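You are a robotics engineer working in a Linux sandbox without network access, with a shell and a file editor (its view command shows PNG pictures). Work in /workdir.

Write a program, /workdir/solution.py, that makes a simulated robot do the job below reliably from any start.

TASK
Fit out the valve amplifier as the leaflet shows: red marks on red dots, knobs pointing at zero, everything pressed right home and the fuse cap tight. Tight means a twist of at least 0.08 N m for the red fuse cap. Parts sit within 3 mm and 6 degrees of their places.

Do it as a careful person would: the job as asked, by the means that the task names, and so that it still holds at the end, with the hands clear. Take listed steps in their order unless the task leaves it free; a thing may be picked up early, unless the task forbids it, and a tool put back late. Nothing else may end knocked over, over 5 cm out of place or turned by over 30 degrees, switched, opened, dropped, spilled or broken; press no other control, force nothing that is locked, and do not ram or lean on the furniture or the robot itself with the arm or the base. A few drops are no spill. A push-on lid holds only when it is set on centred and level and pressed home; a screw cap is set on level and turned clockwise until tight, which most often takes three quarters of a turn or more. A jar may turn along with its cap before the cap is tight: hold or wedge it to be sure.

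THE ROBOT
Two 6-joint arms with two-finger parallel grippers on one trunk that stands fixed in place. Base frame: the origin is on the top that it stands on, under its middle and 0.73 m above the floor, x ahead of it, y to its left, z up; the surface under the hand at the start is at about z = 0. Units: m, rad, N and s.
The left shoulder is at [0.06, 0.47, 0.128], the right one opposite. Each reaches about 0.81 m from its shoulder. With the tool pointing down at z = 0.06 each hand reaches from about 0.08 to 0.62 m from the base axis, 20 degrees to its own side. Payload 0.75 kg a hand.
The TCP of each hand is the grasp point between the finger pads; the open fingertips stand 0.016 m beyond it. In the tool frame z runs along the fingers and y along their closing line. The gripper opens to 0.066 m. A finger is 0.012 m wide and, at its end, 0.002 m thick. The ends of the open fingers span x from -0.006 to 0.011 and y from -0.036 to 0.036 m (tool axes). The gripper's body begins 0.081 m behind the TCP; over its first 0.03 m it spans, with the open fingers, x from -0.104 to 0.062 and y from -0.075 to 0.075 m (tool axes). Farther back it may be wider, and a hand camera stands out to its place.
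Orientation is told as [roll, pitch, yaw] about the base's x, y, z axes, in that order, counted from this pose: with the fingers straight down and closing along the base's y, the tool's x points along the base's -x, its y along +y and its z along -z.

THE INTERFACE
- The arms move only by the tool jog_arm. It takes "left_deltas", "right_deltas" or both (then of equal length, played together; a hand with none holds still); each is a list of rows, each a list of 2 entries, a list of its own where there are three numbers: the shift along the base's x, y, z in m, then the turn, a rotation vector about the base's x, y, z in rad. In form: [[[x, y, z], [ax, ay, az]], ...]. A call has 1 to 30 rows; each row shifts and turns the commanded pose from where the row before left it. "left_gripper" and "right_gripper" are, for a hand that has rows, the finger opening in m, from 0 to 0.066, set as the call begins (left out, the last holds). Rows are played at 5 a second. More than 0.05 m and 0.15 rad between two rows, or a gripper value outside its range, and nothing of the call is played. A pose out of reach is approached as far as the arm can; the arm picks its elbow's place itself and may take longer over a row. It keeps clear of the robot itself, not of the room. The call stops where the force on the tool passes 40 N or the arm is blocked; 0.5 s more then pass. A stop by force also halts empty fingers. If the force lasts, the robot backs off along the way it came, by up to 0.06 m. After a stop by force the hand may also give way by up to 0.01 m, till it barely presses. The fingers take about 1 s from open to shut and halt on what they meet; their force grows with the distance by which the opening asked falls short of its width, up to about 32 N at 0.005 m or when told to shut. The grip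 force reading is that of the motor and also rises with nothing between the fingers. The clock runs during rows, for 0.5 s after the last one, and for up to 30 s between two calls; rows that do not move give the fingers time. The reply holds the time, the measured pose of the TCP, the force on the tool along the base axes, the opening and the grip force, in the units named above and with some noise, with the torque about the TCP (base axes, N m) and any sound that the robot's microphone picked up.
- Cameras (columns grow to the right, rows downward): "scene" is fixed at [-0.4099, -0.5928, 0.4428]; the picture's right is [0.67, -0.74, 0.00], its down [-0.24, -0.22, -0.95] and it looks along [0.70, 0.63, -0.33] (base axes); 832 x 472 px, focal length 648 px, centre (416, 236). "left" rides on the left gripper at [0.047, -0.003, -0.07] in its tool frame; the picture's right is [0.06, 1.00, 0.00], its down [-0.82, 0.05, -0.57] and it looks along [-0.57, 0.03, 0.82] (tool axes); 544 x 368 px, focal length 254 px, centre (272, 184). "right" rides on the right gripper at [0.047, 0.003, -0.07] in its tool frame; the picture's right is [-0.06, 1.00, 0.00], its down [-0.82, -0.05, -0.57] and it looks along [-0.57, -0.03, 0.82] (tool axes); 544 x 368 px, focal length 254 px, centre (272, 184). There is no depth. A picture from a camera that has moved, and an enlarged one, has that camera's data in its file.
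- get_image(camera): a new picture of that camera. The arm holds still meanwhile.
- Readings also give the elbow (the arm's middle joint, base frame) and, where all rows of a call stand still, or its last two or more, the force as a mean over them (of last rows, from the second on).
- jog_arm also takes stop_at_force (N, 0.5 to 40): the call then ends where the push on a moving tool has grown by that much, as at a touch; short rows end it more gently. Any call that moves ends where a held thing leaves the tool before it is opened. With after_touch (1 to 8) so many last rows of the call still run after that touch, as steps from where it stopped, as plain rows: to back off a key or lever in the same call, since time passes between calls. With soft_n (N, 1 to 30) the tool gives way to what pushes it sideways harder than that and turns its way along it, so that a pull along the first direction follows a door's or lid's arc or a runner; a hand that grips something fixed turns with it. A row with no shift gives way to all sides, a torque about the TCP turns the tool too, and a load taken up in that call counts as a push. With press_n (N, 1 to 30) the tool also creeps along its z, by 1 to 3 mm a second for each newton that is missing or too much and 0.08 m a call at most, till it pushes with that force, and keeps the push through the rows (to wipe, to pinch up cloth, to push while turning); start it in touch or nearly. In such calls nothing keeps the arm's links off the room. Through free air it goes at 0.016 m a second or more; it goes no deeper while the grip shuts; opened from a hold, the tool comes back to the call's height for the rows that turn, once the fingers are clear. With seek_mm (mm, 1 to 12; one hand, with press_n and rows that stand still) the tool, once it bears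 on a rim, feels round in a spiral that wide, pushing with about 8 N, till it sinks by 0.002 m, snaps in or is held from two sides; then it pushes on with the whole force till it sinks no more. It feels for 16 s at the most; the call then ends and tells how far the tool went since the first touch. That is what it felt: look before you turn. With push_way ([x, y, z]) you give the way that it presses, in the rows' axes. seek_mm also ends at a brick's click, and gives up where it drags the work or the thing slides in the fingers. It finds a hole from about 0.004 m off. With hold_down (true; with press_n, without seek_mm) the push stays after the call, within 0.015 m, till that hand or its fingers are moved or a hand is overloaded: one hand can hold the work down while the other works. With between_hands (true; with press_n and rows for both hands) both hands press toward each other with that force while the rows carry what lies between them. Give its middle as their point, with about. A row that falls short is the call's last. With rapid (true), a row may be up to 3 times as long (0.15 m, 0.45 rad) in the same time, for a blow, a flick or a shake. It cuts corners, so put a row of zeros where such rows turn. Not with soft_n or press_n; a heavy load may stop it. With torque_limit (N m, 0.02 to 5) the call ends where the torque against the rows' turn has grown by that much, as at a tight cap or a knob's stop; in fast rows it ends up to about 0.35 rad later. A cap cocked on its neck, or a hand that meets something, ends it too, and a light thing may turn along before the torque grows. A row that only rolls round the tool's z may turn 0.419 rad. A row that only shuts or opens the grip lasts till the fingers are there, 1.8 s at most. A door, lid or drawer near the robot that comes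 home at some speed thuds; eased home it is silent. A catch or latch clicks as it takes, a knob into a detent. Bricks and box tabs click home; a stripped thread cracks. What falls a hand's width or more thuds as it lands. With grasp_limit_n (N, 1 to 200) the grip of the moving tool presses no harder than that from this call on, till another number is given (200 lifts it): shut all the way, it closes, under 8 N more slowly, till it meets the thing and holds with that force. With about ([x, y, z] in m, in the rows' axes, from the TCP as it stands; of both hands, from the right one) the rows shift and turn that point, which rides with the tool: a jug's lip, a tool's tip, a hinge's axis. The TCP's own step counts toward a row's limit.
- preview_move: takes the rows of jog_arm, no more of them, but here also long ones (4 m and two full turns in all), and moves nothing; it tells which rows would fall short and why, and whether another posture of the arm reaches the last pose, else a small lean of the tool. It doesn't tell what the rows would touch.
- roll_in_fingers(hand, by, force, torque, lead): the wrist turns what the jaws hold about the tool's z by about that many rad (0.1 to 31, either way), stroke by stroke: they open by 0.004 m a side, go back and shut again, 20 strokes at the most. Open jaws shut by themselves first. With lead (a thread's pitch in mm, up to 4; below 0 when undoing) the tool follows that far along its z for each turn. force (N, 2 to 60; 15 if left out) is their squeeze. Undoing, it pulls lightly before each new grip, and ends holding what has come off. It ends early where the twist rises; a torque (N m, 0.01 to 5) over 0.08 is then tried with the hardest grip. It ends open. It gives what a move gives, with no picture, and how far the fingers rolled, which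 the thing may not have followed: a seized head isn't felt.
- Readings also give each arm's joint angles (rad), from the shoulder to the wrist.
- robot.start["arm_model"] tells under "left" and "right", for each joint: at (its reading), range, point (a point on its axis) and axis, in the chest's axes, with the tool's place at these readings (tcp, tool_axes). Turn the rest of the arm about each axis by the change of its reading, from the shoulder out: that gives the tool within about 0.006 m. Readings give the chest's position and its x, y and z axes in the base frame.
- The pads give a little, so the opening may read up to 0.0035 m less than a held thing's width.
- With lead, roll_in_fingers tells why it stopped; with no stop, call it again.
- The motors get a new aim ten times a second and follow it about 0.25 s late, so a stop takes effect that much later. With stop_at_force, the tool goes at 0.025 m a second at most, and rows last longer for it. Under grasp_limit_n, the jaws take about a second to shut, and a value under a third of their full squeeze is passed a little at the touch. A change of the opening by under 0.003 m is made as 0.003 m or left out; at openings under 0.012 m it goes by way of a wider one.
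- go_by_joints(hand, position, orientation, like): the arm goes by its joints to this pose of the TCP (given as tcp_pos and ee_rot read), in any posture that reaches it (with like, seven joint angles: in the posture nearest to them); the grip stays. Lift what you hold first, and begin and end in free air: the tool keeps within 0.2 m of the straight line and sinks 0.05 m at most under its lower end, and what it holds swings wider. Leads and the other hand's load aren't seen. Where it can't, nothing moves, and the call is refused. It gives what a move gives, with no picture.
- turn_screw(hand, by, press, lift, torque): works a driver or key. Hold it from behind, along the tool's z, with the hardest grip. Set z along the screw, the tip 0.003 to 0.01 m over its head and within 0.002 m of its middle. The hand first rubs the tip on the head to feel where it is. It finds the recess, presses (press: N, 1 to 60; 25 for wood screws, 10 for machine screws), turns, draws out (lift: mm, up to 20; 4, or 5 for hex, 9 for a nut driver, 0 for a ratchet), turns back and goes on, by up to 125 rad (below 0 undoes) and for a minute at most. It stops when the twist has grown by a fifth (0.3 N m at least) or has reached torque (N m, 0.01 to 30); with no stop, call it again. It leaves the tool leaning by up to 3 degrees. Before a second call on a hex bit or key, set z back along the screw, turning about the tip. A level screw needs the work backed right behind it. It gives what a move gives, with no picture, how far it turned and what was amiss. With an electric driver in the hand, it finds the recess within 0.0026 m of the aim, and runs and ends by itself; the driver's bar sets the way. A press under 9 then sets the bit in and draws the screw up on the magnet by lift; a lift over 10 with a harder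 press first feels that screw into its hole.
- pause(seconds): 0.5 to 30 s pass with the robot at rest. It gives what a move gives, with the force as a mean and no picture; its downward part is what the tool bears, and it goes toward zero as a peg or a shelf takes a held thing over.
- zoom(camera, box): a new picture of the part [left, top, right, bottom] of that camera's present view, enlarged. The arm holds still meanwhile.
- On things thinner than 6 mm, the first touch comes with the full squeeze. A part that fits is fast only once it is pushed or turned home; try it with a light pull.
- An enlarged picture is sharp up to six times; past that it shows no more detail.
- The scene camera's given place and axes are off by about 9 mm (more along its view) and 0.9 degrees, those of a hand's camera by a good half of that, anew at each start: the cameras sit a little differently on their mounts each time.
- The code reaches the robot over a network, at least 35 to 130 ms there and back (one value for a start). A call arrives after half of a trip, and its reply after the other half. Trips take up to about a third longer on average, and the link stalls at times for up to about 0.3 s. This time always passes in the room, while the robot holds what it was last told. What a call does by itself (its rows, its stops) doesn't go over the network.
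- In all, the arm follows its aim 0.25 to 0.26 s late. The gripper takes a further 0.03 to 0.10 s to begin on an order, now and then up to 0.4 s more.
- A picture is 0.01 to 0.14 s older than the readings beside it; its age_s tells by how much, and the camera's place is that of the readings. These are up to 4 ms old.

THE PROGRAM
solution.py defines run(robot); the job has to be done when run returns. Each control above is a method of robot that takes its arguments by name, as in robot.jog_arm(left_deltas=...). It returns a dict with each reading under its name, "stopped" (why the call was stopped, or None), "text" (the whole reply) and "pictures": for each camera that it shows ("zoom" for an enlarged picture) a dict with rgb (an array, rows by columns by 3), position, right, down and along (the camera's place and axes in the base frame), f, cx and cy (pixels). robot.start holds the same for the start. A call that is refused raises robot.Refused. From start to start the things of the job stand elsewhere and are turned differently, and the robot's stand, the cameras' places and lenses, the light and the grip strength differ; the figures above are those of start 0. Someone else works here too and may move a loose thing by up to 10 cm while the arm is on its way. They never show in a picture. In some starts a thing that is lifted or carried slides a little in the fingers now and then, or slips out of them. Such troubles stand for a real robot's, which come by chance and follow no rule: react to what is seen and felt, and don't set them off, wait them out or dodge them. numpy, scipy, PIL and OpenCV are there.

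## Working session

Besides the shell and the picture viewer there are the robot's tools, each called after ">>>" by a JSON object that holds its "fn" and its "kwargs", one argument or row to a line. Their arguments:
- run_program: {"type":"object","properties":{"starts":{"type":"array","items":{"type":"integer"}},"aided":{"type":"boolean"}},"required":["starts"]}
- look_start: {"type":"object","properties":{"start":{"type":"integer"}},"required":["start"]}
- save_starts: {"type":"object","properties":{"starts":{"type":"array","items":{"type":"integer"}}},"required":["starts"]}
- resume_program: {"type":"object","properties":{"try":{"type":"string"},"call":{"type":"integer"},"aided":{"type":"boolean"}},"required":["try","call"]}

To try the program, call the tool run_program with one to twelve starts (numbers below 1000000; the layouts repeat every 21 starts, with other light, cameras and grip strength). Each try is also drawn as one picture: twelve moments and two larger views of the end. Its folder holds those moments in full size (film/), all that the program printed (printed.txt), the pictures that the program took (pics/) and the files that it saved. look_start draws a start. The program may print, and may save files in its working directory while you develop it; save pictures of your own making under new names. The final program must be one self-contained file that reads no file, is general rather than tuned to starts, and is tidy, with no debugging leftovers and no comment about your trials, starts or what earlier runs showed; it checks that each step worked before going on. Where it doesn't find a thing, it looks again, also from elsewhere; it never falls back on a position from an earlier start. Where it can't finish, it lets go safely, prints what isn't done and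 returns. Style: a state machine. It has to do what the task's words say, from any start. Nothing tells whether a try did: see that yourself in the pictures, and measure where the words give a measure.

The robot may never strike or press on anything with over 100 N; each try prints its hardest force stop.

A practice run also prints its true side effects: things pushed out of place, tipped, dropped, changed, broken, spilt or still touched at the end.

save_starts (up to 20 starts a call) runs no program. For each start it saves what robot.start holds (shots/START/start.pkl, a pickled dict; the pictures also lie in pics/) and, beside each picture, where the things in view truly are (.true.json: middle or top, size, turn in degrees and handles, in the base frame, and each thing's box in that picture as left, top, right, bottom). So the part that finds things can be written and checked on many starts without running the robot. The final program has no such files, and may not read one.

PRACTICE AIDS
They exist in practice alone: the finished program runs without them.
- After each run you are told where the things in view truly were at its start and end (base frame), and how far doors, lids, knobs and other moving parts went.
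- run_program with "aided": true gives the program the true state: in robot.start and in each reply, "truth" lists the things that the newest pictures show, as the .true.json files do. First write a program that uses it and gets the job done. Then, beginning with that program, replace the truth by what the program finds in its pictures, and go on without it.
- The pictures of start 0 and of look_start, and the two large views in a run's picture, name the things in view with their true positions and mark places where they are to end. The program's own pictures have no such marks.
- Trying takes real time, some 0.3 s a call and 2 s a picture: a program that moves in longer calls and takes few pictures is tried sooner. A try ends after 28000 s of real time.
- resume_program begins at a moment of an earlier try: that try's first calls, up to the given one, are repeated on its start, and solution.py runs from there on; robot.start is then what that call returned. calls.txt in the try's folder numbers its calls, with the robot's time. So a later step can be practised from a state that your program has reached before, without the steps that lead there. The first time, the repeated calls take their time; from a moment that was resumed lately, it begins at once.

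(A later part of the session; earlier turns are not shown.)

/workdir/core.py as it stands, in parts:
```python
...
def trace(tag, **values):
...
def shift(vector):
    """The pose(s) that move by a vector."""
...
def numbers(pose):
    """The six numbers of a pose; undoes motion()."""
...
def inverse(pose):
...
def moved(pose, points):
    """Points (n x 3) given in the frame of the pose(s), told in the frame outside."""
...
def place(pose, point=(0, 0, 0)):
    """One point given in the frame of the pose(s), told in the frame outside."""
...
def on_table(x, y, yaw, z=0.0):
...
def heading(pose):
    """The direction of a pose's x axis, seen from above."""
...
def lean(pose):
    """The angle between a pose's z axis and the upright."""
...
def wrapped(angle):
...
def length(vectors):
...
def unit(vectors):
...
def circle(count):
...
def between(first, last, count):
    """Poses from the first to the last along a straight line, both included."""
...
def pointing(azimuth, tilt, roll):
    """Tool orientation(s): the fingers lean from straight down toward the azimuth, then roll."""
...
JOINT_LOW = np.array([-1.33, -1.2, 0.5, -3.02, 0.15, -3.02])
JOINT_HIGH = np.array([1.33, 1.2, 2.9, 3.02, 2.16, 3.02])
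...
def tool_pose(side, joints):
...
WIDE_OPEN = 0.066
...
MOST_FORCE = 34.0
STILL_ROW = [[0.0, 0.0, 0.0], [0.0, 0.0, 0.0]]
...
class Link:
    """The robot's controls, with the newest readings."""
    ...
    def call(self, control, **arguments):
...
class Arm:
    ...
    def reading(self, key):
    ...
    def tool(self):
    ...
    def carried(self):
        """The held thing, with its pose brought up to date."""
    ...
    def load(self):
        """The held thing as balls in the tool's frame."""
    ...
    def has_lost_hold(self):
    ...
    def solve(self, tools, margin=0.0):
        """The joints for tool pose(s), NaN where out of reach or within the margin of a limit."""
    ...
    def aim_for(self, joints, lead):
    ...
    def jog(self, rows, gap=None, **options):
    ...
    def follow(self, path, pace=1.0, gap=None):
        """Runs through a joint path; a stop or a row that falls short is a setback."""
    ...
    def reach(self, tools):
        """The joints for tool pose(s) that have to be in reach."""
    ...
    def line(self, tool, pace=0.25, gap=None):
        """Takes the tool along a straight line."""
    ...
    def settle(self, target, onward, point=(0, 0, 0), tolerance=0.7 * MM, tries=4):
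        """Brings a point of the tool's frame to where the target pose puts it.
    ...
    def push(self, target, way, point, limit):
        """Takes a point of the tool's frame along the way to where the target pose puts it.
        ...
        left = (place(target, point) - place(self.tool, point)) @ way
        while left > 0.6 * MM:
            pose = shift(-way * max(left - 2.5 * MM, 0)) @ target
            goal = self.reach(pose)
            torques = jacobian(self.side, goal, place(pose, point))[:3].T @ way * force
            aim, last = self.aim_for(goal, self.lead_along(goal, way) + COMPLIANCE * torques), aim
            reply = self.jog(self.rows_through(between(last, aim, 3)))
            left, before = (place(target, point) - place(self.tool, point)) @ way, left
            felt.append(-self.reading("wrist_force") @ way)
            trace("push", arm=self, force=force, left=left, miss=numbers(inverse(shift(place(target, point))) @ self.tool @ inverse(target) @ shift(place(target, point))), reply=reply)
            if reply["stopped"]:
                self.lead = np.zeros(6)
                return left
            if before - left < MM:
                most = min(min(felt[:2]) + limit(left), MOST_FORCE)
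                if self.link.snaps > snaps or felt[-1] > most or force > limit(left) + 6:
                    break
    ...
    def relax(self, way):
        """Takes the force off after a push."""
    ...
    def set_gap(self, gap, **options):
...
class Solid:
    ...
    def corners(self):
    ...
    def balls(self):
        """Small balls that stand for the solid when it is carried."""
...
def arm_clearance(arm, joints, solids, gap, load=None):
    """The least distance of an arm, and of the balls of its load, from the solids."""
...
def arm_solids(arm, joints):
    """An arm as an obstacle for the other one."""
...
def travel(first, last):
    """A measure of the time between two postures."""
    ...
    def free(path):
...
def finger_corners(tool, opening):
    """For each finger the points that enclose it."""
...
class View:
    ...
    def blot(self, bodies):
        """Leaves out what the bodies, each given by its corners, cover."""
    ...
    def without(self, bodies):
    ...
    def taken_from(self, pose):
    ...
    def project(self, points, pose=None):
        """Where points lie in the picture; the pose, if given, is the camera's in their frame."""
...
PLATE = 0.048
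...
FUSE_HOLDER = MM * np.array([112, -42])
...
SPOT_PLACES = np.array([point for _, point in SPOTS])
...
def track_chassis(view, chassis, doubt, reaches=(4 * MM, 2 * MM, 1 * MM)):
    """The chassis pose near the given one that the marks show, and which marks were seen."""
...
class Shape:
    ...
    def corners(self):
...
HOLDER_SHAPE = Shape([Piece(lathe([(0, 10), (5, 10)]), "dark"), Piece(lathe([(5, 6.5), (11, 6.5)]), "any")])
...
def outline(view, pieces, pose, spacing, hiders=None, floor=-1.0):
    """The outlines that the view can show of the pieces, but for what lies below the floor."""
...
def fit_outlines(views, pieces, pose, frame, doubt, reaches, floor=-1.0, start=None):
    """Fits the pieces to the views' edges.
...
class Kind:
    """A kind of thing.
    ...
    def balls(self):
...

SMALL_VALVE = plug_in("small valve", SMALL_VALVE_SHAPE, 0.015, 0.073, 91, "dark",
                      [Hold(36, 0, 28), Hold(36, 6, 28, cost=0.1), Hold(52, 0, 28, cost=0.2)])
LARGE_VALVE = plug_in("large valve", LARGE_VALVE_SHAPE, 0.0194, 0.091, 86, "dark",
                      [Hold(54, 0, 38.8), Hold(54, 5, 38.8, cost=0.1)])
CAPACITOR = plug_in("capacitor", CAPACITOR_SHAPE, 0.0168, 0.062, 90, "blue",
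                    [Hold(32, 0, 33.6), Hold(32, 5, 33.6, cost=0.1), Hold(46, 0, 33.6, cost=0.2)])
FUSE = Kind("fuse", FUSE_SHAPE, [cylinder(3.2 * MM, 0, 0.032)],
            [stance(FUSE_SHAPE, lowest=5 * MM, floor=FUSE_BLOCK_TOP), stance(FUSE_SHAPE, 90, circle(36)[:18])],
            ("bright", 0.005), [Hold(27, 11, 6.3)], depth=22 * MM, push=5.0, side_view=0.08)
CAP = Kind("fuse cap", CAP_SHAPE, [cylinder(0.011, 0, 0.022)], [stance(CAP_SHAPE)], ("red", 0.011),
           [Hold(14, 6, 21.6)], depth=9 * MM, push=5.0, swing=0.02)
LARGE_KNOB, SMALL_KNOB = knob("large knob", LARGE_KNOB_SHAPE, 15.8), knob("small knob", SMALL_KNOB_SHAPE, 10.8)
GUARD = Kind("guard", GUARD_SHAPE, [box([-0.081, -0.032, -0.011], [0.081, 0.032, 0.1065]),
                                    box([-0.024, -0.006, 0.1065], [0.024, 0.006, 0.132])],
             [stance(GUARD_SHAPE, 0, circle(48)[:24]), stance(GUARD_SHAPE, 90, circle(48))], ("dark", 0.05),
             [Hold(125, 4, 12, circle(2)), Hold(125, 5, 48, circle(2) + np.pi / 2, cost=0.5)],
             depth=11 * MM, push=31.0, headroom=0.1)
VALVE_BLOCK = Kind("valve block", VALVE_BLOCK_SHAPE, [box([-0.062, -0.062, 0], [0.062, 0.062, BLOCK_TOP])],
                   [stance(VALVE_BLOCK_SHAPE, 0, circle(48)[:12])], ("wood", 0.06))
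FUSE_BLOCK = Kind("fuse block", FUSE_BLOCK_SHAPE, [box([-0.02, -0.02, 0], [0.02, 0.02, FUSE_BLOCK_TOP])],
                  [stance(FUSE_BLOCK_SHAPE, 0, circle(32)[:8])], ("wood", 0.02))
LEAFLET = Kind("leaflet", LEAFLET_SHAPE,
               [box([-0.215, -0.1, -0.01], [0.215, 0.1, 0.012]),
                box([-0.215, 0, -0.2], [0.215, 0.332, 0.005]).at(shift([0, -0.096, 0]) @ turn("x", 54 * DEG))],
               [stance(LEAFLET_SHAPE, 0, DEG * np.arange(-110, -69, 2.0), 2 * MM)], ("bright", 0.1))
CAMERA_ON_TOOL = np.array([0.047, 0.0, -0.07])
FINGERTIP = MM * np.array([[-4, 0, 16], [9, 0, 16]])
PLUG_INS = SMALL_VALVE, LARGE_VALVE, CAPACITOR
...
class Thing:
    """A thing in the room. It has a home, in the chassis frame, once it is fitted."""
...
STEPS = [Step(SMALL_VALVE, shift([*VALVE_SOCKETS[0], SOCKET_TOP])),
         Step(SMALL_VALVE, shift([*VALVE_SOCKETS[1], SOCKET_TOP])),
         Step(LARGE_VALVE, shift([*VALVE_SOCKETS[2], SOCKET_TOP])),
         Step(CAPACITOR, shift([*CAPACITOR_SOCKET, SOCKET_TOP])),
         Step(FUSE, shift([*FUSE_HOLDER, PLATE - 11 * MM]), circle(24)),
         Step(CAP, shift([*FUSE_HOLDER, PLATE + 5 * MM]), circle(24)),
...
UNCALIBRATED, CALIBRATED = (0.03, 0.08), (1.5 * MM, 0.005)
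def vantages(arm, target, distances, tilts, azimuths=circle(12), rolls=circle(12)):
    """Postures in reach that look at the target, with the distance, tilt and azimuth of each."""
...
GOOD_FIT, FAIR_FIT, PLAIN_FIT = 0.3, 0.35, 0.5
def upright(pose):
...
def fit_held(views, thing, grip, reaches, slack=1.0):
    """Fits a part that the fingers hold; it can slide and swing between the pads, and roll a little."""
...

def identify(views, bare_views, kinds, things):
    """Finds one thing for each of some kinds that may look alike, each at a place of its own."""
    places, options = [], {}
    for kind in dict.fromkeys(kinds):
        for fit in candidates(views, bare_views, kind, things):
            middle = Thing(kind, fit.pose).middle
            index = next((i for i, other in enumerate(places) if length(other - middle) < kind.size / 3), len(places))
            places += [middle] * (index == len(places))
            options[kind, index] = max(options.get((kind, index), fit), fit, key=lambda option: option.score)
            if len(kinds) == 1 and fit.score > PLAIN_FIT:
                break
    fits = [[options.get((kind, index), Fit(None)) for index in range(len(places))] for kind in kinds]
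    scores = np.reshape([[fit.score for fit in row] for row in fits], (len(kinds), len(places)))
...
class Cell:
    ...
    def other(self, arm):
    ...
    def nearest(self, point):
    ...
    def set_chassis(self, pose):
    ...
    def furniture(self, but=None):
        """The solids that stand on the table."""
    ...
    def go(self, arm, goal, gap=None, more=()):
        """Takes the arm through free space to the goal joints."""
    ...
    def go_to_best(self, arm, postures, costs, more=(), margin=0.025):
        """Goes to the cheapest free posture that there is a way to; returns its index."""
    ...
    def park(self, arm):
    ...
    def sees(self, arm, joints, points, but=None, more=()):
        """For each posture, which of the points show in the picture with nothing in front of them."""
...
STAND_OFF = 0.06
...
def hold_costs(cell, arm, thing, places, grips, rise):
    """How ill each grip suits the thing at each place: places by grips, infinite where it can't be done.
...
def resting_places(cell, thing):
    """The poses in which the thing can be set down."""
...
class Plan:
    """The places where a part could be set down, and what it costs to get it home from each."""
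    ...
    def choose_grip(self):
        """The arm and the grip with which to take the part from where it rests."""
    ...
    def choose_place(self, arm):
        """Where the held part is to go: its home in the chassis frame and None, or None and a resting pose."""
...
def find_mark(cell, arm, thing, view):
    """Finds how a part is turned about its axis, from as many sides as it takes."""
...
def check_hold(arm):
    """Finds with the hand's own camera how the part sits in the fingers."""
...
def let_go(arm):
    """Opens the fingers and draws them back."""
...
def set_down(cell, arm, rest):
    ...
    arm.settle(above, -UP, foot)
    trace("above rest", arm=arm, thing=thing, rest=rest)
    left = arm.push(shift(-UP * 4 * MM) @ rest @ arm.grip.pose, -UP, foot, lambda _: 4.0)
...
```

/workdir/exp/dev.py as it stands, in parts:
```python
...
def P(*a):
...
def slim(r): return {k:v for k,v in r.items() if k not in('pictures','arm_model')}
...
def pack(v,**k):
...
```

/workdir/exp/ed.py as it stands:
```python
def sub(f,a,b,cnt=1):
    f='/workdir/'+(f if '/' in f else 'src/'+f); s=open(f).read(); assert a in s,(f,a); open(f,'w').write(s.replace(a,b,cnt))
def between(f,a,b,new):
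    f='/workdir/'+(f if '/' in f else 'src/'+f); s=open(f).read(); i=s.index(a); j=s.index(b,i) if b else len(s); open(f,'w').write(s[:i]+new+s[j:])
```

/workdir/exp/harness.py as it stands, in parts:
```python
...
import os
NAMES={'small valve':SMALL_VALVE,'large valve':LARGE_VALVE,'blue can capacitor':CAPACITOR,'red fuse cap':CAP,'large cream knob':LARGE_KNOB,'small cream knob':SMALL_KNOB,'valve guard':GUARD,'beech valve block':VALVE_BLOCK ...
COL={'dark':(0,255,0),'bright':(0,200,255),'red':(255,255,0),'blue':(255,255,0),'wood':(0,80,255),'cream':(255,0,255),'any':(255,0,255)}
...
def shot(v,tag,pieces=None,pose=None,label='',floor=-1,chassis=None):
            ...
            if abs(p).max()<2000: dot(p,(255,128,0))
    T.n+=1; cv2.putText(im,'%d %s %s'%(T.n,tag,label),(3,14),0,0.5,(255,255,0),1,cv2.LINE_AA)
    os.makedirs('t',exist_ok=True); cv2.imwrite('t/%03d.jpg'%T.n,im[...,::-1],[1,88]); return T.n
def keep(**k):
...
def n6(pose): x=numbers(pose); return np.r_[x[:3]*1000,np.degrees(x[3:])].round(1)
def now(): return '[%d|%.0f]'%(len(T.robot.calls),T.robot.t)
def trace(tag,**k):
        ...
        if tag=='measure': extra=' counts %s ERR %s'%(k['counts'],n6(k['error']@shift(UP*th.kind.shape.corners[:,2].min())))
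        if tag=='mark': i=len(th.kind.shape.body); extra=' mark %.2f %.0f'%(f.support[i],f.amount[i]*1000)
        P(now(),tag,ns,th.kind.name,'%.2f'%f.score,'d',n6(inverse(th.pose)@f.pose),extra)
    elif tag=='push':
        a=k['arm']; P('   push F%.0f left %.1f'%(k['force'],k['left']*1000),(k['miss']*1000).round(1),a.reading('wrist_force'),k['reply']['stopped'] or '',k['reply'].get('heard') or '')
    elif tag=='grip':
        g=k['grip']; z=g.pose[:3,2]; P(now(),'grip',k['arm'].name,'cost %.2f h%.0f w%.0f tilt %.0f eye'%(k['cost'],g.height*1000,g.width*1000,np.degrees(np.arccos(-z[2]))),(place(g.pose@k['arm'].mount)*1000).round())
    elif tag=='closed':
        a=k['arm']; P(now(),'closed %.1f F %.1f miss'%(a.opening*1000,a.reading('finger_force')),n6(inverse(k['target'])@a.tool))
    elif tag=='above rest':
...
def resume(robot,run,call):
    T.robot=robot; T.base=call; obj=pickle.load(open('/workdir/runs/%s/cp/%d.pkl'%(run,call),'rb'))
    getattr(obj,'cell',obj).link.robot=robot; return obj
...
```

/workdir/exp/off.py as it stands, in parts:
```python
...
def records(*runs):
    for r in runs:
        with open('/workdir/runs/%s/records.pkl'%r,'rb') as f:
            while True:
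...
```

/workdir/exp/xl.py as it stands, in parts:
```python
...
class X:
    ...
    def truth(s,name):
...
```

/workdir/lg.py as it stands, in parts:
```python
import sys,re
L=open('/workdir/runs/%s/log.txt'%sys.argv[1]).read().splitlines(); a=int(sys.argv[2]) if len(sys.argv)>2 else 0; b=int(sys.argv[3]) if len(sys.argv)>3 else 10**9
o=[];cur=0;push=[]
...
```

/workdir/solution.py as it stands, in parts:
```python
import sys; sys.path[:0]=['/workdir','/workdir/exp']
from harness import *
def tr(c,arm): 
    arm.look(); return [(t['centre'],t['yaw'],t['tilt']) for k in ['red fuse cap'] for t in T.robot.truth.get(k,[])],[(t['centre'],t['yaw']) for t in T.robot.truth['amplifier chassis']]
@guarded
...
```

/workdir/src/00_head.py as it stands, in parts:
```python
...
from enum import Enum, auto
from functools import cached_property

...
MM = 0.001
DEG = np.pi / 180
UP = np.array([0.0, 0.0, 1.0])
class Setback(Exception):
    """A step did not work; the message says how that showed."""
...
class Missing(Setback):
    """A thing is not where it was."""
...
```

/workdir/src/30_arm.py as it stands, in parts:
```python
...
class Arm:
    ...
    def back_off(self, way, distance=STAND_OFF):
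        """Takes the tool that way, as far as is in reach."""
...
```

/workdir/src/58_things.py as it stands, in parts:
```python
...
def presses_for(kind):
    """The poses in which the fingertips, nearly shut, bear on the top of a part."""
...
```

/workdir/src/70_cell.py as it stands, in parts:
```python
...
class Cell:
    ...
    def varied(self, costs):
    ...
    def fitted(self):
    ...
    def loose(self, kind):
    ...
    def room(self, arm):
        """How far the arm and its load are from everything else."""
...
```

```bash
cd /workdir; cat > src/84_inserting.py <<'EOF'
# ------------------------------------------------------------------------------------------------
# Fitting a part to the chassis. One hand holds it, and both cameras see it with the chassis.
# ------------------------------------------------------------------------------------------------

HOVER = 4 * MM
RIM_FORCE = 12.0
# Where to aim, beside the middle of its place, each time that a part has stopped on the rim.
NUDGES = 1.4 * MM * np.array([[0, 0, 0], [0, 0, 0], [1, 0, 0], [-1, 0, 0], [0, 1, 0], [0, -1, 0]])


class Insertion:
    """The chassis pose here is the one that suits the holding arm, with what is left of its errors."""

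    def __init__(self, cell, arm, home):
        self.cell, self.arm, self.home = cell, arm, home
        self.watcher, self.thing, self.kind = cell.other(arm), arm.held, arm.held.kind
        self.chassis = cell.chassis
        self.tip = UP * self.kind.shape.corners[:, 2].min()
        self.snaps = cell.link.snaps
        self.tries = self.looks = self.presses = 0

    @property
    def snapped(self):
        return self.cell.link.snaps > self.snaps

    @property
    def down(self):
        return -self.chassis[:3, 2]

    @property
    def floor(self):
        """The height below which the part is hidden in the chassis."""
        return place(self.chassis @ self.home)[2] + (self.kind.depth if self.kind is FUSE else -MM)

    @property
    def foot(self):
        """The part's lowest point in the tool's frame."""
        return place(inverse(self.arm.grip.pose), self.tip)

    def tool_at(self, height):
        return self.chassis @ shift(UP * height + NUDGES[self.tries]) @ self.home @ self.arm.grip.pose

    def is_in(self, height):
        return height < 0.75 * self.kind.depth

    # Looking

    def watch(self):
        """Brings the other camera to where it sees the part's place, clear of the holding hand's way."""
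        cell, arm = self.cell, self.arm
        tools = np.array([self.tool_at(self.kind.depth), self.tool_at(0), self.tool_at(0) @ shift(-UP * STAND_OFF)])
        stops = [arm_solids(arm, joints) for joints in (*arm.reach(tools), arm.joints)]
        home = self.chassis @ self.home
        points = moved(home, self.kind.balls[:, :3] * [1, 1, 0] + UP * (self.kind.depth + HOVER))
        points = np.unique(points.round(3), axis=0)
        joints, far, tilt, azimuth = vantages(self.watcher, place(home, UP * 0.02), [0.2, 0.25, 0.31, 0.38, 0.45],
                                              DEG * np.array([35, 45, 55, 65]), circle(24), circle(8))
        part = cell.sees(self.watcher, joints, points, self.thing, stops[0]).mean(1)
        marks = cell.sees(self.watcher, joints, moved(self.chassis, SPOT_PLACES[::2] + UP * 2 * MM), more=stops[0]).mean(1)
        front = np.cos(azimuth - heading(home) - np.pi / 2) * (self.kind in PLUG_INS)
        own_sight = unit(place(home) - place(tools[0], CAMERA_ON_TOOL))
        alike = np.maximum(pointing(azimuth, tilt, 0)[:, :3, 2] @ own_sight - 0.65, 0)
        costs = 3 * far + 1.5 * np.abs(tilt - 55 * DEG) + 5 * alike - 3 * part - 1.5 * marks - 0.3 * front
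        cell.go_to_best(self.watcher, joints, costs + 0.05 * travel(self.watcher.joints, joints), sum(stops, []))

    def registered_view(self, arm):
        """A view of the part and its place, and the chassis as that camera sees it, or None."""
        near = SPOT_PLACES[np.argsort(length(SPOT_PLACES - place(self.home)))[:26]]
        points = np.vstack([moved(self.chassis, [*near, place(self.home)]), moved(self.thing.pose, self.kind.balls[:, :3])])
        view = arm.look(points, 0.008)
        if arm is self.watcher:
            fingers = finger_corners(self.arm.tool, self.arm.opening)
            ranges = [length(corners[:4].mean(0) - place(view.pose)) for corners in fingers]
            view.blot([corners for corners, far in zip(fingers, ranges) if far < min(ranges) + 0.7 * self.arm.opening])
        bare = view.without([body for thing in {self.thing, *self.cell.fitted} for body in thing.bodies])
        chassis, seen = track_chassis(bare, self.chassis, CALIBRATED)
        trace("marks", count=len(seen), arm=arm)
        if len(seen) < 7:
            return view, None
        if self.kind in (FUSE, CAP):
            holder = chassis @ shift([*FUSE_HOLDER, PLATE])
            doubt = [2 * MM, 2 * MM, 0.5 * MM, 1e-4, 1e-4, 1e-4]
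            fit = fit_outlines([bare], HOLDER_SHAPE.body, holder, holder, doubt, (3 * MM, 1.5 * MM))
            trace("holder", view=bare, fit=fit, thing=Thing(Kind("holder", HOLDER_SHAPE, [], [], ()), holder))
            if fit.score >= FAIR_FIT:
                chassis = fit.pose @ inverse(holder) @ chassis
        return view, chassis

    def look(self):
        """Finds the chassis anew. Returns the two views, and whether the holding hand's shows it."""
        (own, own_chassis), (side, side_chassis) = map(self.registered_view, (self.arm, self.watcher))
        if own_chassis is None and side_chassis is None:
            raise Setback("the chassis is not where it was")
        self.chassis = side_chassis if own_chassis is None else own_chassis
        self.cell.set_chassis(self.chassis)
        if side_chassis is None:
            return [own], True
        return [own, side.taken_from(self.chassis @ inverse(side_chassis) @ side.pose)], own_chassis is not None

    def measure(self, reaches=(3 * MM, 1.5 * MM, MM)):
        """Finds the held part and the chassis anew; returns the part's pose in the frame of its home."""
        if self.arm.has_lost_hold():
            raise Setback(f"the {self.kind.name} slipped out of the fingers")
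        self.arm.carried()
        views, linked = self.look()
        fit = fit_held(views if linked else views[:1], self.thing, self.arm.grip, reaches, floor=self.floor)
        if not linked:
            # The part itself links the two cameras: one sees it in the hand, the other over the chassis.
            beside = fit_outlines(views[1:], self.kind.shape.pieces, fit.pose, fit.pose,
                                  [3 * MM, 3 * MM, 1.5 * MM, 0.006, 0.006, 0.01], (5 * MM, 3 * MM, 1.5 * MM, MM), self.floor)
            trace("beside", view=views[1], thing=self.thing, fit=beside)
            self.chassis = fit.pose @ inverse(beside.pose) @ self.chassis
            fit.score = min(fit.score, beside.score)
        error = inverse(self.chassis @ self.home) @ fit.pose
        trace("measure", views=views, thing=self.thing, fit=fit, error=error, arm=self.arm, chassis=self.chassis, linked=linked)
        if fit.score < 0.8 * GOOD_FIT:
            raise Setback(f"the {self.kind.name} does not show where the fingers should hold it")
        self.thing.pose = fit.pose
        self.arm.grip.pose = inverse(fit.pose) @ self.arm.tool
        return error

    def inspect(self):
        """The pose of the released part in the frame of its home, or None if it does not show there."""
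        views, linked = self.look()
        home = self.chassis @ self.home
        views = views if linked else views[1:]
        doubt = [1.5 * MM, 1.5 * MM, 5 * MM, 0.02, 0.02, 0.1 if self.kind.shape.marks else 0.005]
        fit = max((fit_outlines(views, self.kind.shape.pieces, home, home, doubt, (3 * MM, 1.5 * MM, MM), self.floor,
                                shift(UP * height) @ home) for height in np.arange(0, self.kind.depth, 4 * MM)),
                  key=lambda fit: fit.score)
        trace("inspect", views=views, thing=self.thing, fit=fit, error=inverse(home) @ fit.pose, chassis=self.chassis, linked=linked)
        return inverse(home) @ fit.pose if fit.score >= 0.8 * GOOD_FIT else None

    # Moving

    def arrive(self):
        """Brings the part high over its place, then down to where it is seen well."""
        cell, arm = self.cell, self.arm
        cell.park(self.watcher)
        low = self.kind.depth + self.kind.headroom
        hovers = np.array([self.tool_at(height) for height in np.linspace(low, max(low, 0.11), 9)])
        joints = arm.solve(hovers, 0.02)
        steady = np.cumprod(np.abs(np.diff(joints, axis=0)).max(1) < 0.25).sum()
        cell.go(arm, arm.reach(hovers[steady]))
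        check_hold(arm)
        self.watch()
        self.look()
        arm.line(self.tool_at(low), 0.2)
        self.measure((5 * MM, 3 * MM, 1.5 * MM))
        arm.line(self.tool_at(low - 5 * MM), 0.15)

    def align(self):
        """Brings the part's tip just over its place."""
        height = self.kind.depth + HOVER
        for _ in range(4):
            self.arm.line(self.tool_at(height), 0.12)
            self.arm.settle(self.tool_at(height), self.down, self.foot)
            error = self.measure()
            miss = length((place(self.home @ error, self.tip) - place(self.home) - NUDGES[self.tries])[:2])
            if miss < 0.9 * MM and lean(error) < 1.5 * DEG and abs(heading(error)) < 2 * DEG:
                return
        if miss > 2 * MM or lean(error) > 4 * DEG:
            raise Setback(f"the {self.kind.name} does not come to rest over its place")

    def press(self):
        """Pushes the part in, gently as long as it may be on the rim; returns whether it went in."""
        def allowed(left):
            return self.kind.push if self.is_in(left + self.kind.stop) else min(self.kind.push, RIM_FORCE)

        left = self.arm.push(self.tool_at(self.kind.stop), self.down, self.foot, allowed)
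        self.arm.relax(self.down)
        if self.snapped or not self.is_in(left + self.kind.stop):
            return self.snapped
        error = self.measure((5 * MM, 3 * MM, 1.5 * MM, MM))
        return self.is_in(error[2, 3]) and length(place(error, self.tip)[:2]) < 2.5 * MM and lean(error) < 10 * DEG

    def lift(self):
        """Draws the part up again for another try."""
        self.arm.back_off(-self.down, self.kind.depth + HOVER)
        self.tries = (self.tries + 1) % len(NUDGES)
        if self.tries == 0:
            raise Setback(f"the {self.kind.name} does not go into its place")
        self.measure((5 * MM, 3 * MM, 1.5 * MM))

    def press_home(self, height):
        """Presses with the fingertips on the top of the released part, which stands that high."""
        cell, home, presses = self.cell, self.chassis @ self.home, presses_for(self.kind)
        costs = np.array([hold_costs(cell, arm, self.thing, home[None], presses, 0.02)[0] + (arm is self.watcher)
                          + 0.3 * travel(arm.joints, np.nan_to_num(arm.solve(home @ [press.pose for press in presses])))
                          for arm in cell.arms])
        if not np.isfinite(costs.min()):
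            raise Setback(f"no hand can press on the {self.kind.name}")
        which, index = np.unravel_index(cell.varied(costs).argmin(), costs.shape)
        arm, press = cell.arms[which], presses[index]
        cell.park(cell.other(arm))
        cell.go(arm, arm.reach(shift(UP * (height + 0.02)) @ home @ press.pose), press.gap)
        above, fingertips = shift(UP * (height + HOVER)) @ home @ press.pose, FINGERTIP.mean(0)
        arm.line(above, 0.12)
        arm.settle(above, self.down, fingertips)
        arm.push(shift(-UP * 5 * MM) @ home @ press.pose, self.down, fingertips, lambda _: MOST_FORCE)
        arm.relax(self.down)
        arm.back_off(UP)
        arm.set_gap(WIDE_OPEN)
        self.presses += 1
EOF
cat > src/86_screwing.py <<'EOF'
# ------------------------------------------------------------------------------------------------
# Screwing the fuse cap tight: strokes of the wrist, with the fingers upright round the cap
# ------------------------------------------------------------------------------------------------

TIGHT_TWIST = 0.08
CAP_PITCH = 1.5 * MM
CAP_GAP = 0.032
TWIST_ROW, TWIST_ROWS, SINK_PER_ROW = 0.12, 3, 0.1 * MM


def free_rolls(cell, arm, cap):
    """The least and the most roll that the tool can turn to from where it is."""
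    rolls = np.linspace(JOINT_LOW[5] + 0.08, JOINT_HIGH[5] - 0.08, 60) + arm.offsets[5]
    postures = np.column_stack([np.tile(arm.joints[:5], (len(rolls), 1)), rolls])
    blocked = rolls[arm_clearance(arm, postures, cell.furniture(cap), CAP_GAP) < MM]
    now = arm.joints[5]
    return (max(blocked[blocked < now] + 0.15, default=rolls[0]), min(blocked[blocked > now] - 0.15, default=rolls[-1]))


def read_twist(arm):
    """The twist against a clockwise turn, the wrist's friction included; the mean of some readings."""
    twists = [-arm.reading("moment") @ arm.tool[:3, 2]]
    for _ in range(2):
        arm.link.call("pause", seconds=0.5)
        twists.append(-arm.reading("moment") @ arm.tool[:3, 2])
    return np.mean(twists)


def stroke(arm, last_roll, easy):
    """Turns the gripped cap till the last roll or till it resists; returns the turn, and whether it did.

    easy collects the twists of the free turning. A cap that holds fast pushes the hand aside.
    """
    start, first_roll, rows, resists = place(arm.tool), arm.joints[5], 0, False
    axis = arm.aim_for(arm.joints, arm.lead)[:3, 2]
    while not resists and arm.joints[5] + TWIST_ROW * TWIST_ROWS < last_roll:
        reply = arm.jog([[(-UP * SINK_PER_ROW).tolist(), (axis * TWIST_ROW).tolist()]] * TWIST_ROWS)
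        rows += TWIST_ROWS
        twist, aside = read_twist(arm), length((place(arm.tool) - start)[:2])
        resists = bool(reply["stopped"]) or aside > 3 * MM or (len(easy) > 1 and twist > np.median(easy) + TIGHT_TWIST)
        trace("twist", roll=arm.joints[5] - first_roll, twist=twist, aside=aside / MM, sunk=(start - place(arm.tool))[2] / MM, resists=resists)
        if not resists:
            easy.append(twist)
    unpressed = max(rows * SINK_PER_ROW - (start - place(arm.tool))[2], 0)
    arm.jog([[(UP * unpressed).tolist(), STILL_ROW[1]]])
    return arm.joints[5] - first_roll, resists


def screw_tight(cell, arm, cap, chassis):
    """Screws on the cap that stands on its holder, till it resists at once under a new grip as well."""
    home = chassis @ cap.home
    hold = CAP.holds[0]
    tools = home @ shift(UP * (hold.height + hold.back + 2) * MM) @ pointing(circle(12), 0, 0)
    joints = arm.solve(tools, -0.012)
    if not np.isfinite(joints).any():
        raise Setback(f"the {arm.name} arm cannot reach the fuse cap")
    posture = joints[np.nanargmin(np.abs(joints[:, 5] - arm.joints[5]))]
    easy, resisted = [], False
    for _ in range(10):
        posture[5] = arm.joints[5]
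        arm.follow([posture], 0.15, CAP_GAP)
        posture[5], last_roll = free_rolls(cell, arm, cap)
        arm.follow([posture])
        arm.settle(tool_pose(arm.side, posture), -UP)
        arm.set_gap(0.0)
        if abs(arm.opening - hold.width * MM) > 4 * MM:
            raise Setback("the fuse cap is not between the fingers")
        turned, resists = stroke(arm, last_roll, easy)
        arm.set_gap(CAP_GAP)
        if resisted and resists and turned < 2.5 * TWIST_ROW * TWIST_ROWS:
            return arm.back_off(UP)
        resisted = resists
    raise Setback("the fuse cap does not come tight")
EOF
cat > src/90_job.py <<'EOF'
# ------------------------------------------------------------------------------------------------
# The job as a state machine. Each state does one thing, checks it, and names the next state.
# ------------------------------------------------------------------------------------------------

SETBACKS_PER_STEP = 10
SEATED = 1.5 * MM


class State(Enum):
    CALIBRATE = auto()
    FIND_CHASSIS = auto()
    SURVEY = auto()
    CHOOSE = auto()
    LOCATE = auto()
    TAKE = auto()
    CARRY = auto()
    SET_DOWN = auto()
    ALIGN = auto()
    PRESS = auto()
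    SCREW = auto()
    CHECK = auto()
    PRESS_HOME = auto()
    RECOVER = auto()
    FINISH = auto()
    END = auto()


class Job:
    def __init__(self, robot):
        self.cell = Cell(robot)
        self.steps = list(STEPS)
        self.state = State.CALIBRATE
        self.calibrated = self.surveyed = False
        self.setbacks = self.legs = 0
        self.thing = self.plan = self.rest = self.insertion = self.error = None

    def run(self):
        while self.state is not State.END:
            trace("state", job=self)
            try:
                self.state = getattr(self, self.state.name.lower())()
            except Setback as setback:
                self.note(setback)
                self.state = State.RECOVER if self.setbacks <= SETBACKS_PER_STEP else State.FINISH

    def note(self, setback):
        print(f"{self.state.name}: {setback}")
        trace("setback", setback=setback, job=self)
        self.setbacks += 1
        self.cell.unrest = min(0.4 * self.setbacks, 1.6)
        self.surveyed &= not isinstance(setback, Missing)

    # Getting to know the cell

    def calibrate(self):
        self.cell.calibrate()
        self.calibrated = True
        return State.SURVEY

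    def find_chassis(self):
        cell = self.cell
        arm = cell.other(cell.holder) if cell.holder else cell.nearest(place(cell.chassis))
        cell.park(cell.other(arm))
        cell.find_chassis(arm, CALIBRATED)
        return State.CHOOSE if self.surveyed else State.SURVEY

    def survey(self):
        self.cell.survey()
        kinds = [thing.kind for thing in self.cell.things]
        wanted = [step.kind for step in STEPS] + [VALVE_BLOCK, FUSE_BLOCK, LEAFLET]
        lacking = [kind for kind in wanted if kinds.count(kind) < wanted.count(kind)]
        if lacking and self.setbacks < 2:
            raise Missing(Thing(lacking[0], None))
        self.surveyed = True
        return State.CHOOSE

    # Getting a part to its place

    def choose(self):
        cell = self.cell
        if not self.steps:
            return State.FINISH
        if cell.holder:
            self.plan = Plan(cell, self.thing, self.steps[0])
            return State.CARRY
        if self.insertion and self.thing.home is not None:
            self.insertion.chassis = cell.chassis
            self.insertion.watch()
            return State.CHECK
        things = cell.loose(self.steps[0].kind)
        if not things:
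            raise Missing(Thing(self.steps[0].kind, None))
        self.thing = things[cell.varied(np.array([0.2 * lean(thing.pose) for thing in things])).argmin()]
        return State.LOCATE

    def locate(self):
        cell, thing = self.cell, self.thing
        self.legs += 1
        if self.legs % 6 == 0:
            raise Missing(thing)
        arm = cell.nearest(thing.middle)
        cell.park(cell.other(arm))
        view = locate(cell, arm, thing)
        if thing.kind.shape.marks and not find_mark(cell, arm, thing, view) and upright(thing.pose):
            raise Setback(f"the mark of the {thing.kind.name} does not show")
        return State.TAKE

    def take(self):
        self.plan = Plan(self.cell, self.thing, self.steps[0])
        arm, grip = self.plan.choose_grip()
        take(self.cell, arm, self.thing, grip)
        return State.CARRY

    def carry(self):
        home, self.rest = self.plan.choose_place(self.cell.holder)
        if home is None:
            return State.SET_DOWN
        self.insertion = Insertion(self.cell, self.cell.holder, home)
        self.insertion.arrive()
        return State.ALIGN

    def set_down(self):
        set_down(self.cell, self.cell.holder, self.rest)
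        return State.LOCATE

    # Fitting it

    def align(self):
        self.insertion.align()
        return State.PRESS

    def press(self):
        insertion, arm = self.insertion, self.insertion.arm
        if not insertion.press():
            insertion.lift()
            return State.ALIGN
        self.thing.home = insertion.home
        if self.thing.kind is CAP:
            arm.held = None
            arm.set_gap(CAP_GAP)
            return State.SCREW
        let_go(arm)
        self.cell.set_chassis(self.cell.chassis)
        return State.CHECK

    def screw(self):
        insertion = self.insertion
        self.cell.park(insertion.watcher)
        screw_tight(self.cell, insertion.arm, self.thing, insertion.chassis)
        insertion.presses += 1
        insertion.watch()
        return State.CHECK

    def check(self):
        insertion, kind = self.insertion, self.thing.kind
        self.error = error = insertion.inspect()
        insertion.looks += 1
        if error is None and not insertion.snapped:
            if insertion.looks >= 3:
                self.cell.things.remove(self.thing)
                self.insertion = None
                raise Missing(self.thing)
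            raise Setback(f"the {kind.name} does not show in its place")
        if kind is CAP and not insertion.presses:
            return State.SCREW
        seated = error is None or error[2, 3] < SEATED
        if insertion.presses < 2 and not (seated and (insertion.snapped or insertion.presses or kind is FUSE)):
            return State.SCREW if kind is CAP else State.PRESS_HOME
        if not seated and error[2, 3] > 2 * SEATED:
            print(f"Not done: the {kind.name} stands {error[2, 3] / MM:.0f} mm proud.")
        trace("done", job=self)
        self.steps.pop(0)
        self.insertion, self.setbacks, self.legs, self.cell.unrest = None, 0, 0, 0.0
        return State.CHOOSE

    def press_home(self):
        self.insertion.press_home(max(self.error[2, 3], 0))
        self.insertion.watch()
        return State.CHECK

    # Setbacks, and the end

    def recover(self):
        """Frees both hands from what they touch, and forgets a part that has slipped out."""
        cell = self.cell
        for arm in cell.arms:
            if arm.has_lost_hold():
                cell.things.remove(arm.held)
                arm.held, self.surveyed = None, False
            if cell.room(arm) < 0.015:
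                if not arm.held and arm.gap < MM:
                    arm.set_gap(arm.opening + 0.012)
                arm.back_off(UP if arm.held else -arm.tool[:3, 2])
        return State.FIND_CHASSIS if self.calibrated else State.CALIBRATE

    def finish(self):
        cell = self.cell
        for action in [self.recover, self.put_away, *(partial(cell.park, arm) for arm in cell.arms)]:
            for _ in range(3):
                try:
                    action()
                    break
                except Setback as setback:
                    self.note(setback)
        print("Not done: " + ", ".join(step.kind.name for step in self.steps) if self.steps else "All parts are fitted.")
        return State.END

    def put_away(self):
        """Sets a part that is still held down wherever it can rest."""
        arm = self.cell.holder
        if arm:
            rests = resting_places(self.cell, arm.held).reshape(-1, 4, 4)
            costs = self.cell.varied(hold_costs(self.cell, arm, arm.held, rests, [arm.grip], STAND_OFF)[:, 0])
            if not np.isfinite(costs).any():
                raise Setback(f"there is no place to set the {arm.held.kind.name} down")
            set_down(self.cell, arm, rests[costs.argmin()])


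def run(robot):
    Job(robot).run()
EOF
python3 - <<'EOF'
import sys; sys.path.insert(0,'/workdir/exp')
from ed import *
sub('00_head.py','from functools import cached_property','from functools import cached_property, partial')
EOF
cat > build.py <<'EOF'
import glob,sys,ast,re
files=sorted(glob.glob('/workdir/src/*.py'))
src='\n\n'.join(open(f).read() for f in files)
open('/workdir/core.py','w').write(src)
print(len(src.splitlines()),'lines')
if len(sys.argv)>1:
    src='\n\n'.join(open(f).read() for f in files if '01_trace' not in f)
    drop=set()
    for n in ast.walk(ast.parse(src)):
        if isinstance(n,ast.Expr) and isinstance(n.value,ast.Call) and getattr(n.value.func,'id','')=='trace': drop|=set(range(n.lineno,n.end_lineno+1))
    out=''.join(l for i,l in enumerate(src.splitlines(True),1) if i not in drop)
    ast.parse(out); assert 'trace' not in out
    open('/workdir/'+(sys.argv[1] if sys.argv[1].endswith('.py') else 'solution.py'),'w').write(out); print('stripped',len(out.splitlines()))
EOF
python3 build.py /tmp/../workdir/v/s.py 2>&1 | tail -3; python3 build.py v/s.py; python3 -m pyflakes v/s.py 2>&1 | head
```

```text
    open('/workdir/'+(sys.argv[1] if sys.argv[1].endswith('.py') else 'solution.py'),'w').write(out); print('stripped',len(out.splitlines()))
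    ~~~~^^^^^^^^^^^^^^^^^^^^^^^^^^^^^^^^^^^^^^^^^^^^^^^^^^^^^^^^^^^^^^^^^^^^^^^^^^^^^^^^^
FileNotFoundError: [Errno 2] No such file or directory: '/workdir//tmp/../workdir/v/s.py'
2547 lines
stripped 2519
python3.13: No module named pyflakes
```

```bash
cd /workdir; cat > /tmp/e3.py <<'EOF'
import sys; sys.path.insert(0,'/workdir/exp')
from ed import *
between('86_screwing.py','    home = chassis @ cap.home\n','    easy, resisted','''    hold = CAP.holds[0]
    tools = chassis @ cap.home @ shift(UP * (hold.height + hold.back + 2) * MM) @ pointing(circle(24), 0, 0)
    joints = arm.solve(tools, -0.012)
    joints = joints[np.isfinite(joints[:, 0])]
    joints = joints[arm_clearance(arm, joints, cell.furniture(cap), CAP_GAP) > MM]
    if not len(joints):
        raise Setback(f"the {arm.name} arm cannot get at the fuse cap")
    posture = joints[np.abs(joints[:, 5] - arm.joints[5]).argmin()]
    if length(place(arm.tool) - place(tools[0])) > 0.01:
        cell.go(arm, arm.reach(shift(UP * 0.04) @ tool_pose(arm.side, posture)), CAP_GAP)
        arm.line(tool_pose(arm.side, posture), 0.15)
''')
sub('90_job.py','''            except Setback as setback:
                self.note(setback)
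                self.state''','''            except FAULTS as setback:
                self.note(setback)
                self.state''')
sub('90_job.py','''                except Setback as setback:''','''                except FAULTS as setback:''')
sub('90_job.py','''SEATED = 1.5 * MM
''','''SEATED = 1.5 * MM
# A picture that makes no sense can also fail in the arithmetic.
FAULTS = Setback, ValueError, IndexError, cv2.error
''')
EOF
python3 /tmp/e3.py; python3 build.py
cat > exp/h2.py <<'EOF'
import sys,os; sys.path[:0]=['/workdir','/workdir/exp']
os.environ.setdefault('OMP_NUM_THREADS','1'); os.environ.setdefault('OPENBLAS_NUM_THREADS','1')
import core
from core import *
from dev import *
import copyreg, traceback, resource, builtins
cv2.setNumThreads(1)
NAMES={'small valve':SMALL_VALVE,'large valve':LARGE_VALVE,'blue can capacitor':CAPACITOR,'red fuse cap':CAP,'large cream knob':LARGE_KNOB,'small cream knob':SMALL_KNOB,'valve guard':GUARD,'beech valve block':VALVE_BLOCK,'beech fuse block':FUSE_BLOCK,'ceramic fuse':FUSE,'leaflet':LEAFLET}
TRUE={k.name:n for n,k in NAMES.items()}
COL={'dark':(0,255,0),'bright':(0,200,255),'red':(255,255,0),'blue':(255,255,0),'wood':(0,80,255),'cream':(255,0,255),'any':(255,0,255)}
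class T: n=0; robot=None; f=None; base=0; job=None; seen={}; marks=[]
KINDS={k.name:k for k in NAMES.values()}
def kind_named(n): return KINDS[n]
copyreg.pickle(Kind,lambda k:(kind_named,(k.name,)))
def link_from(r,snaps): l=Link.__new__(Link); l.snaps=snaps; l.readings=r; return l
copyreg.pickle(Link,lambda l:(link_from,(slim(l.readings),l.snaps)))
def ncall(): return len(T.robot.calls)+T.base
def now(): return '[%d|%.0f]'%(ncall(),T.robot.t)
def n6(pose): x=numbers(pose); return np.r_[x[:3]*1000,np.degrees(x[3:])].round(1)
def shot(v,tag,things=(),label='',chassis=None,floor=-1):
    im=np.ascontiguousarray((255*(v.rgb/255)**0.75*(0.75+0.25*v.free[...,None])).astype(np.uint8))
    def dot(p,c,r=0.7): cv2.circle(im,(int(p[0]*16),int(p[1]*16)),int(r*16),c,-1,cv2.LINE_AA,4)
    for pieces,pose in things:
        L=outline(v,pieces,pose,2*MM if len(things)==1 else 5*MM,floor=floor)
        for p,o in zip(L.pixels,L.owners): dot(p,COL[pieces[o].look])
    if chassis is not None:
        for p in v.project(moved(chassis,SPOT_PLACES)):
            if abs(p).max()<2000: dot(p,(255,128,0))
    T.n+=1; cv2.putText(im,'%d %s %s'%(T.n,tag,label),(3,14),0,0.5,(255,255,0),1,cv2.LINE_AA)
    os.makedirs('t',exist_ok=True); cv2.imwrite('t/%03d.jpg'%T.n,im[...,::-1],[1,88]); return T.n
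def keep(**k):
    if T.f is None: T.f=open('records.pkl','wb')
    pickle.dump(dict(k,call=ncall(),truth=dict(T.robot.truth)),T.f); T.f.flush()
def true_rel(kind,home):
    """true pose of the part against its home: mm x y z, yaw, tilt"""
    tr=T.robot.truth
    if TRUE[kind.name] not in tr or 'amplifier chassis' not in tr: return ''
    c=tr['amplifier chassis'][0]; C=on_table(*c['centre'][:2],np.radians(c['yaw'])); want=place(home,kind.shape.middle)
    t=min(tr[TRUE[kind.name]],key=lambda t:length(place(inverse(C),t['centre'])-want))
    return 'TRUE %s yaw %.0f tilt %.0f'%(((place(inverse(C),t['centre'])-want)*1000).round(0),np.degrees(wrapped(np.radians(t['yaw']-c['yaw']))),t['tilt'])
def hook(name,k,r):
    if name in('jog_arm',) and (r.get('stopped') or r.get('heard')): P(now(),'!!',r.get('stopped') or '',r.get('heard') or '')
    j=T.job; busy=TRUE[j.thing.kind.name] if j and j.thing else None
    for n,ts in T.robot.fresh.items():
        old=T.seen.setdefault(n,[])
        for t in ts:
            c=np.array(t['centre']); d=[length(c-np.array(o['centre']))+0.0008*abs(np.degrees(wrapped(np.radians(t['yaw']-o['yaw'])))) for o in old]
            if len(old)<(2 if n=='small valve' else 1) and (not d or min(d)>0.02): old.append(t); continue
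            i=int(np.argmin(d))
            inhand=n==busy and (j.cell.holder or j.insertion or j.state in(State.SET_DOWN,) or n=='small valve' or getattr(T,'handled',None)==n)
            if d[i]>0.0035 and not inhand: P(now(),'MOVED',n,old[i]['centre'],old[i]['yaw'],old[i]['tilt'],'->',t['centre'],t['yaw'],t['tilt'])
            if d[i]>0.0035 or inhand: old[i]=t
    if j and j.cell.holder: T.handled=busy
    elif T.robot.fresh.get(getattr(T,'handled',None)): T.handled=None
def trace(tag,**k):
    if 'fit' in k:
        f,th=k['fit'],k['thing']; views=k.get('views') or [k['view']]
        pieces=th.kind.shape.pieces if len(f.support)==len(th.kind.shape.pieces) else th.kind.shape.body
        ns=[shot(v,tag,[(pieces,f.pose)],'%s %.2f'%(th.kind.name,f.score),chassis=k.get('chassis')) for v in views]
        arm=k.get('arm')
        keep(tag=tag,n=ns,views=[pack(v) for v in views],kind=th.kind.name,prior=th.pose,pose=f.pose,score=f.score,grip=arm and arm.grip and vars(arm.grip).copy(),chassis=k.get('chassis'))
        extra=''
        if 'error' in k:
            extra=' marks %s ERR %s %s'%(T.marks[-2:],n6(k['error']@shift(UP*th.kind.shape.corners[:,2].min()*(tag=='measure'))),true_rel(th.kind,T.job.insertion.home))
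        if tag=='mark': i=len(th.kind.shape.body); extra=' mark %.2f %.0f'%(f.support[i],f.amount[i]*1000)
        if tag=='held': extra=' (slid %.2f kept %.2f)'%T.slid
        P(now(),tag,ns,th.kind.name,'%.2f'%f.score,'d',n6(inverse(th.pose)@f.pose),extra)
    elif tag=='slid': T.slid=(k['score'],k['kept'])
    elif tag=='marks': T.marks=T.marks[-1:]+[k['count']]
    elif tag=='push':
        a=k['arm']; P('   push F%.0f left %.1f'%(k['force'],k['left']*1000),(k['miss']*1000).round(1),a.reading('wrist_force'),k['reply']['stopped'] or '',k['reply'].get('heard') or '')
    elif tag=='grip':
        g=k['grip']; z=g.pose[:3,2]; P(now(),'grip',k['arm'].name,'cost %.2f h%.0f w%.0f tilt %.0f eye'%(k['cost'],g.height*1000,g.width*1000,np.degrees(np.arccos(-z[2]))),(place(g.pose@k['arm'].mount)*1000).round())
    elif tag=='closed':
        a=k['arm']; P(now(),'closed %.1f F %.1f miss'%(a.opening*1000,a.reading('finger_force')),n6(inverse(k['target'])@a.tool))
    elif tag=='above rest':
        a=k['arm']; P(now(),tag,n6(inverse(k['rest'])@a.carried().pose))
    elif tag=='state':
        j=k['job']; os.makedirs('cp',exist_ok=True); pickle.dump(j,open('cp/%d.pkl'%ncall(),'wb')); P(now(),'==',j.state.name,j.steps[0].kind.name if j.steps else '','cpu %.0f'%time.process_time())
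    elif tag=='setback':
        e=k['setback']; tb=traceback.extract_tb(e.__traceback__)
        P(now(),'SETBACK',k['job'].state.name,type(e).__name__,e,'|',' '.join('%s:%d'%(f.name,f.lineno) for f in tb[1:]))
    elif tag=='done':
        j=k['job']; P(now(),'DONE',j.thing.kind.name,'legs',j.legs,'snapped',j.insertion.snapped,'presses',j.insertion.presses,'tries',j.insertion.tries,true_rel(j.thing.kind,j.thing.home))
    elif tag=='chassis':
        c=T.robot.truth.get('amplifier chassis'); P(now(),tag,k['arm'].name,k['count'],None if k['chassis'] is None else n6(k['chassis']),c and (c[0]['centre'],c[0]['yaw']))
    elif tag=='identify': P('   identify',[q.name for q in k['kinds']],np.sort(k['scores'],1)[:,::-1][:,:4].round(2).tolist())
    elif tag=='survey':
        c=k['cell']; ns=[shot(v,tag,[(t.kind.shape.body,t.pose) for t in c.things]) for v in k['views']]
        keep(tag=tag,n=ns,views=[pack(v) for v in k['views']],chassis=c.chassis,things=[(t.kind.name,t.pose,t.home) for t in c.things]); o=[]
        for th in c.things:
            tr=[np.array(t['centre']) for t in T.seen.get(TRUE[th.kind.name],[])]
            if th.home is None: o.append('%s %s'%(th.kind.name,'%.0f'%(min(length(th.middle-x) for x in tr)*1000) if tr else (th.middle*1000).round()))
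        P(now(),tag,ns[0],ns[-1],'; '.join(o),'clutter',len(c.clutter))
    else: P(now(),tag,' '.join('%s=%s'%(a,round(float(b),3) if isinstance(b,(float,np.floating)) else b) for a,b in k.items()))
core.trace=trace
core.print=lambda *a: P(now(),'PRINT',*a) if a[0].startswith(('Not','All')) else None
def finish(robot):
    robot.get_image(camera='scene')
    a=T.job.cell.arms
    for arm in a: arm.look()
    P(now(),'END cpu %.0f rss %.0f'%(time.process_time(),resource.getrusage(0).ru_maxrss/1024))
    for s in STEPS: P('   FINAL',s.kind.name,true_rel(s.kind,s.home))
@guarded
def full(robot):
    T.robot=robot; robot.hook=hook; hook('start',{},robot.start); T.job=Job(robot); T.job.run(); finish(robot)
def resumed(run,call,prepare=None):
    @guarded
    def go(robot):
        T.robot=robot; T.base=call; robot.hook=hook
        T.job=j=pickle.load(open('/workdir/runs/%s/cp/%d.pkl'%(run,call),'rb')); j.cell.link.robot=robot
        if prepare: prepare(j)
        j.run(); finish(robot)
    return go
EOF
cat > dev_full.py <<'EOF'
import sys; sys.path[:0]=['/workdir','/workdir/exp']
import h2
def run(robot): h2.full(robot)
EOF
cp dev_full.py solution.py; python3 -c "import sys; sys.path[:0]=['/workdir','/workdir/exp']; import h2"; mkdir -p bak; cp -r src bak/src_0030
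cat > st.py <<'EOF'
"""short summary of runs: st.py prefix"""
import sys,glob,re
for d in sorted(sum([glob.glob('/workdir/runs/%s*'%p) for p in sys.argv[1:]],[])):
    try: L=open(d+'/log.txt').read().splitlines()
    except OSError: print(d,'no log'); continue
    print('#',d.split('/')[-1]); done=[]
    for l in L:
        l=re.sub(r'\s+',' ',l).replace('[ ','[').replace(' ]',']').replace('. ',' ').replace('.]',']')
        m=re.search(r'DONE (.*) legs (\d+) snapped (\w+) presses (\d+) tries (\d+)',l)
        if m: done.append(m[1].replace('small ','s').replace('large ','l').replace('fuse cap','cap')[:5]+('/L'+m[2] if m[2]!='1' else '')+('/nosnap' if m[3]=='False' and 'fuse' not in m[1] else '')+('/P'+m[4] if int(m[4])>('cap' in m[1].split()) else '')+('/T'+m[5] if m[5]!='0' else ''))
        elif re.search('SETBACK|MOVED|PRINT|END|Error|stopped|thud|crack|pop',l) and 'push F' not in l: print('  ',l[:210])
        elif 'FINAL' in l:
            m=re.search(r'FINAL (.*) TRUE \[(.*)\] yaw (\S+) tilt (\S+)',l)
            if m:
                v=[abs(float(x)) for x in m[2].split()]; y=abs(float(m[3])); y=0 if 'fuse' in m[1] else min(y,abs(180-y)) if 'guard' in m[1] else y
                if max(v)>1.5 or y>3 or float(m[4])>2: print('  ',l)
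    print('   done:',' '.join(done))
EOF
```

```text
2553 lines
```

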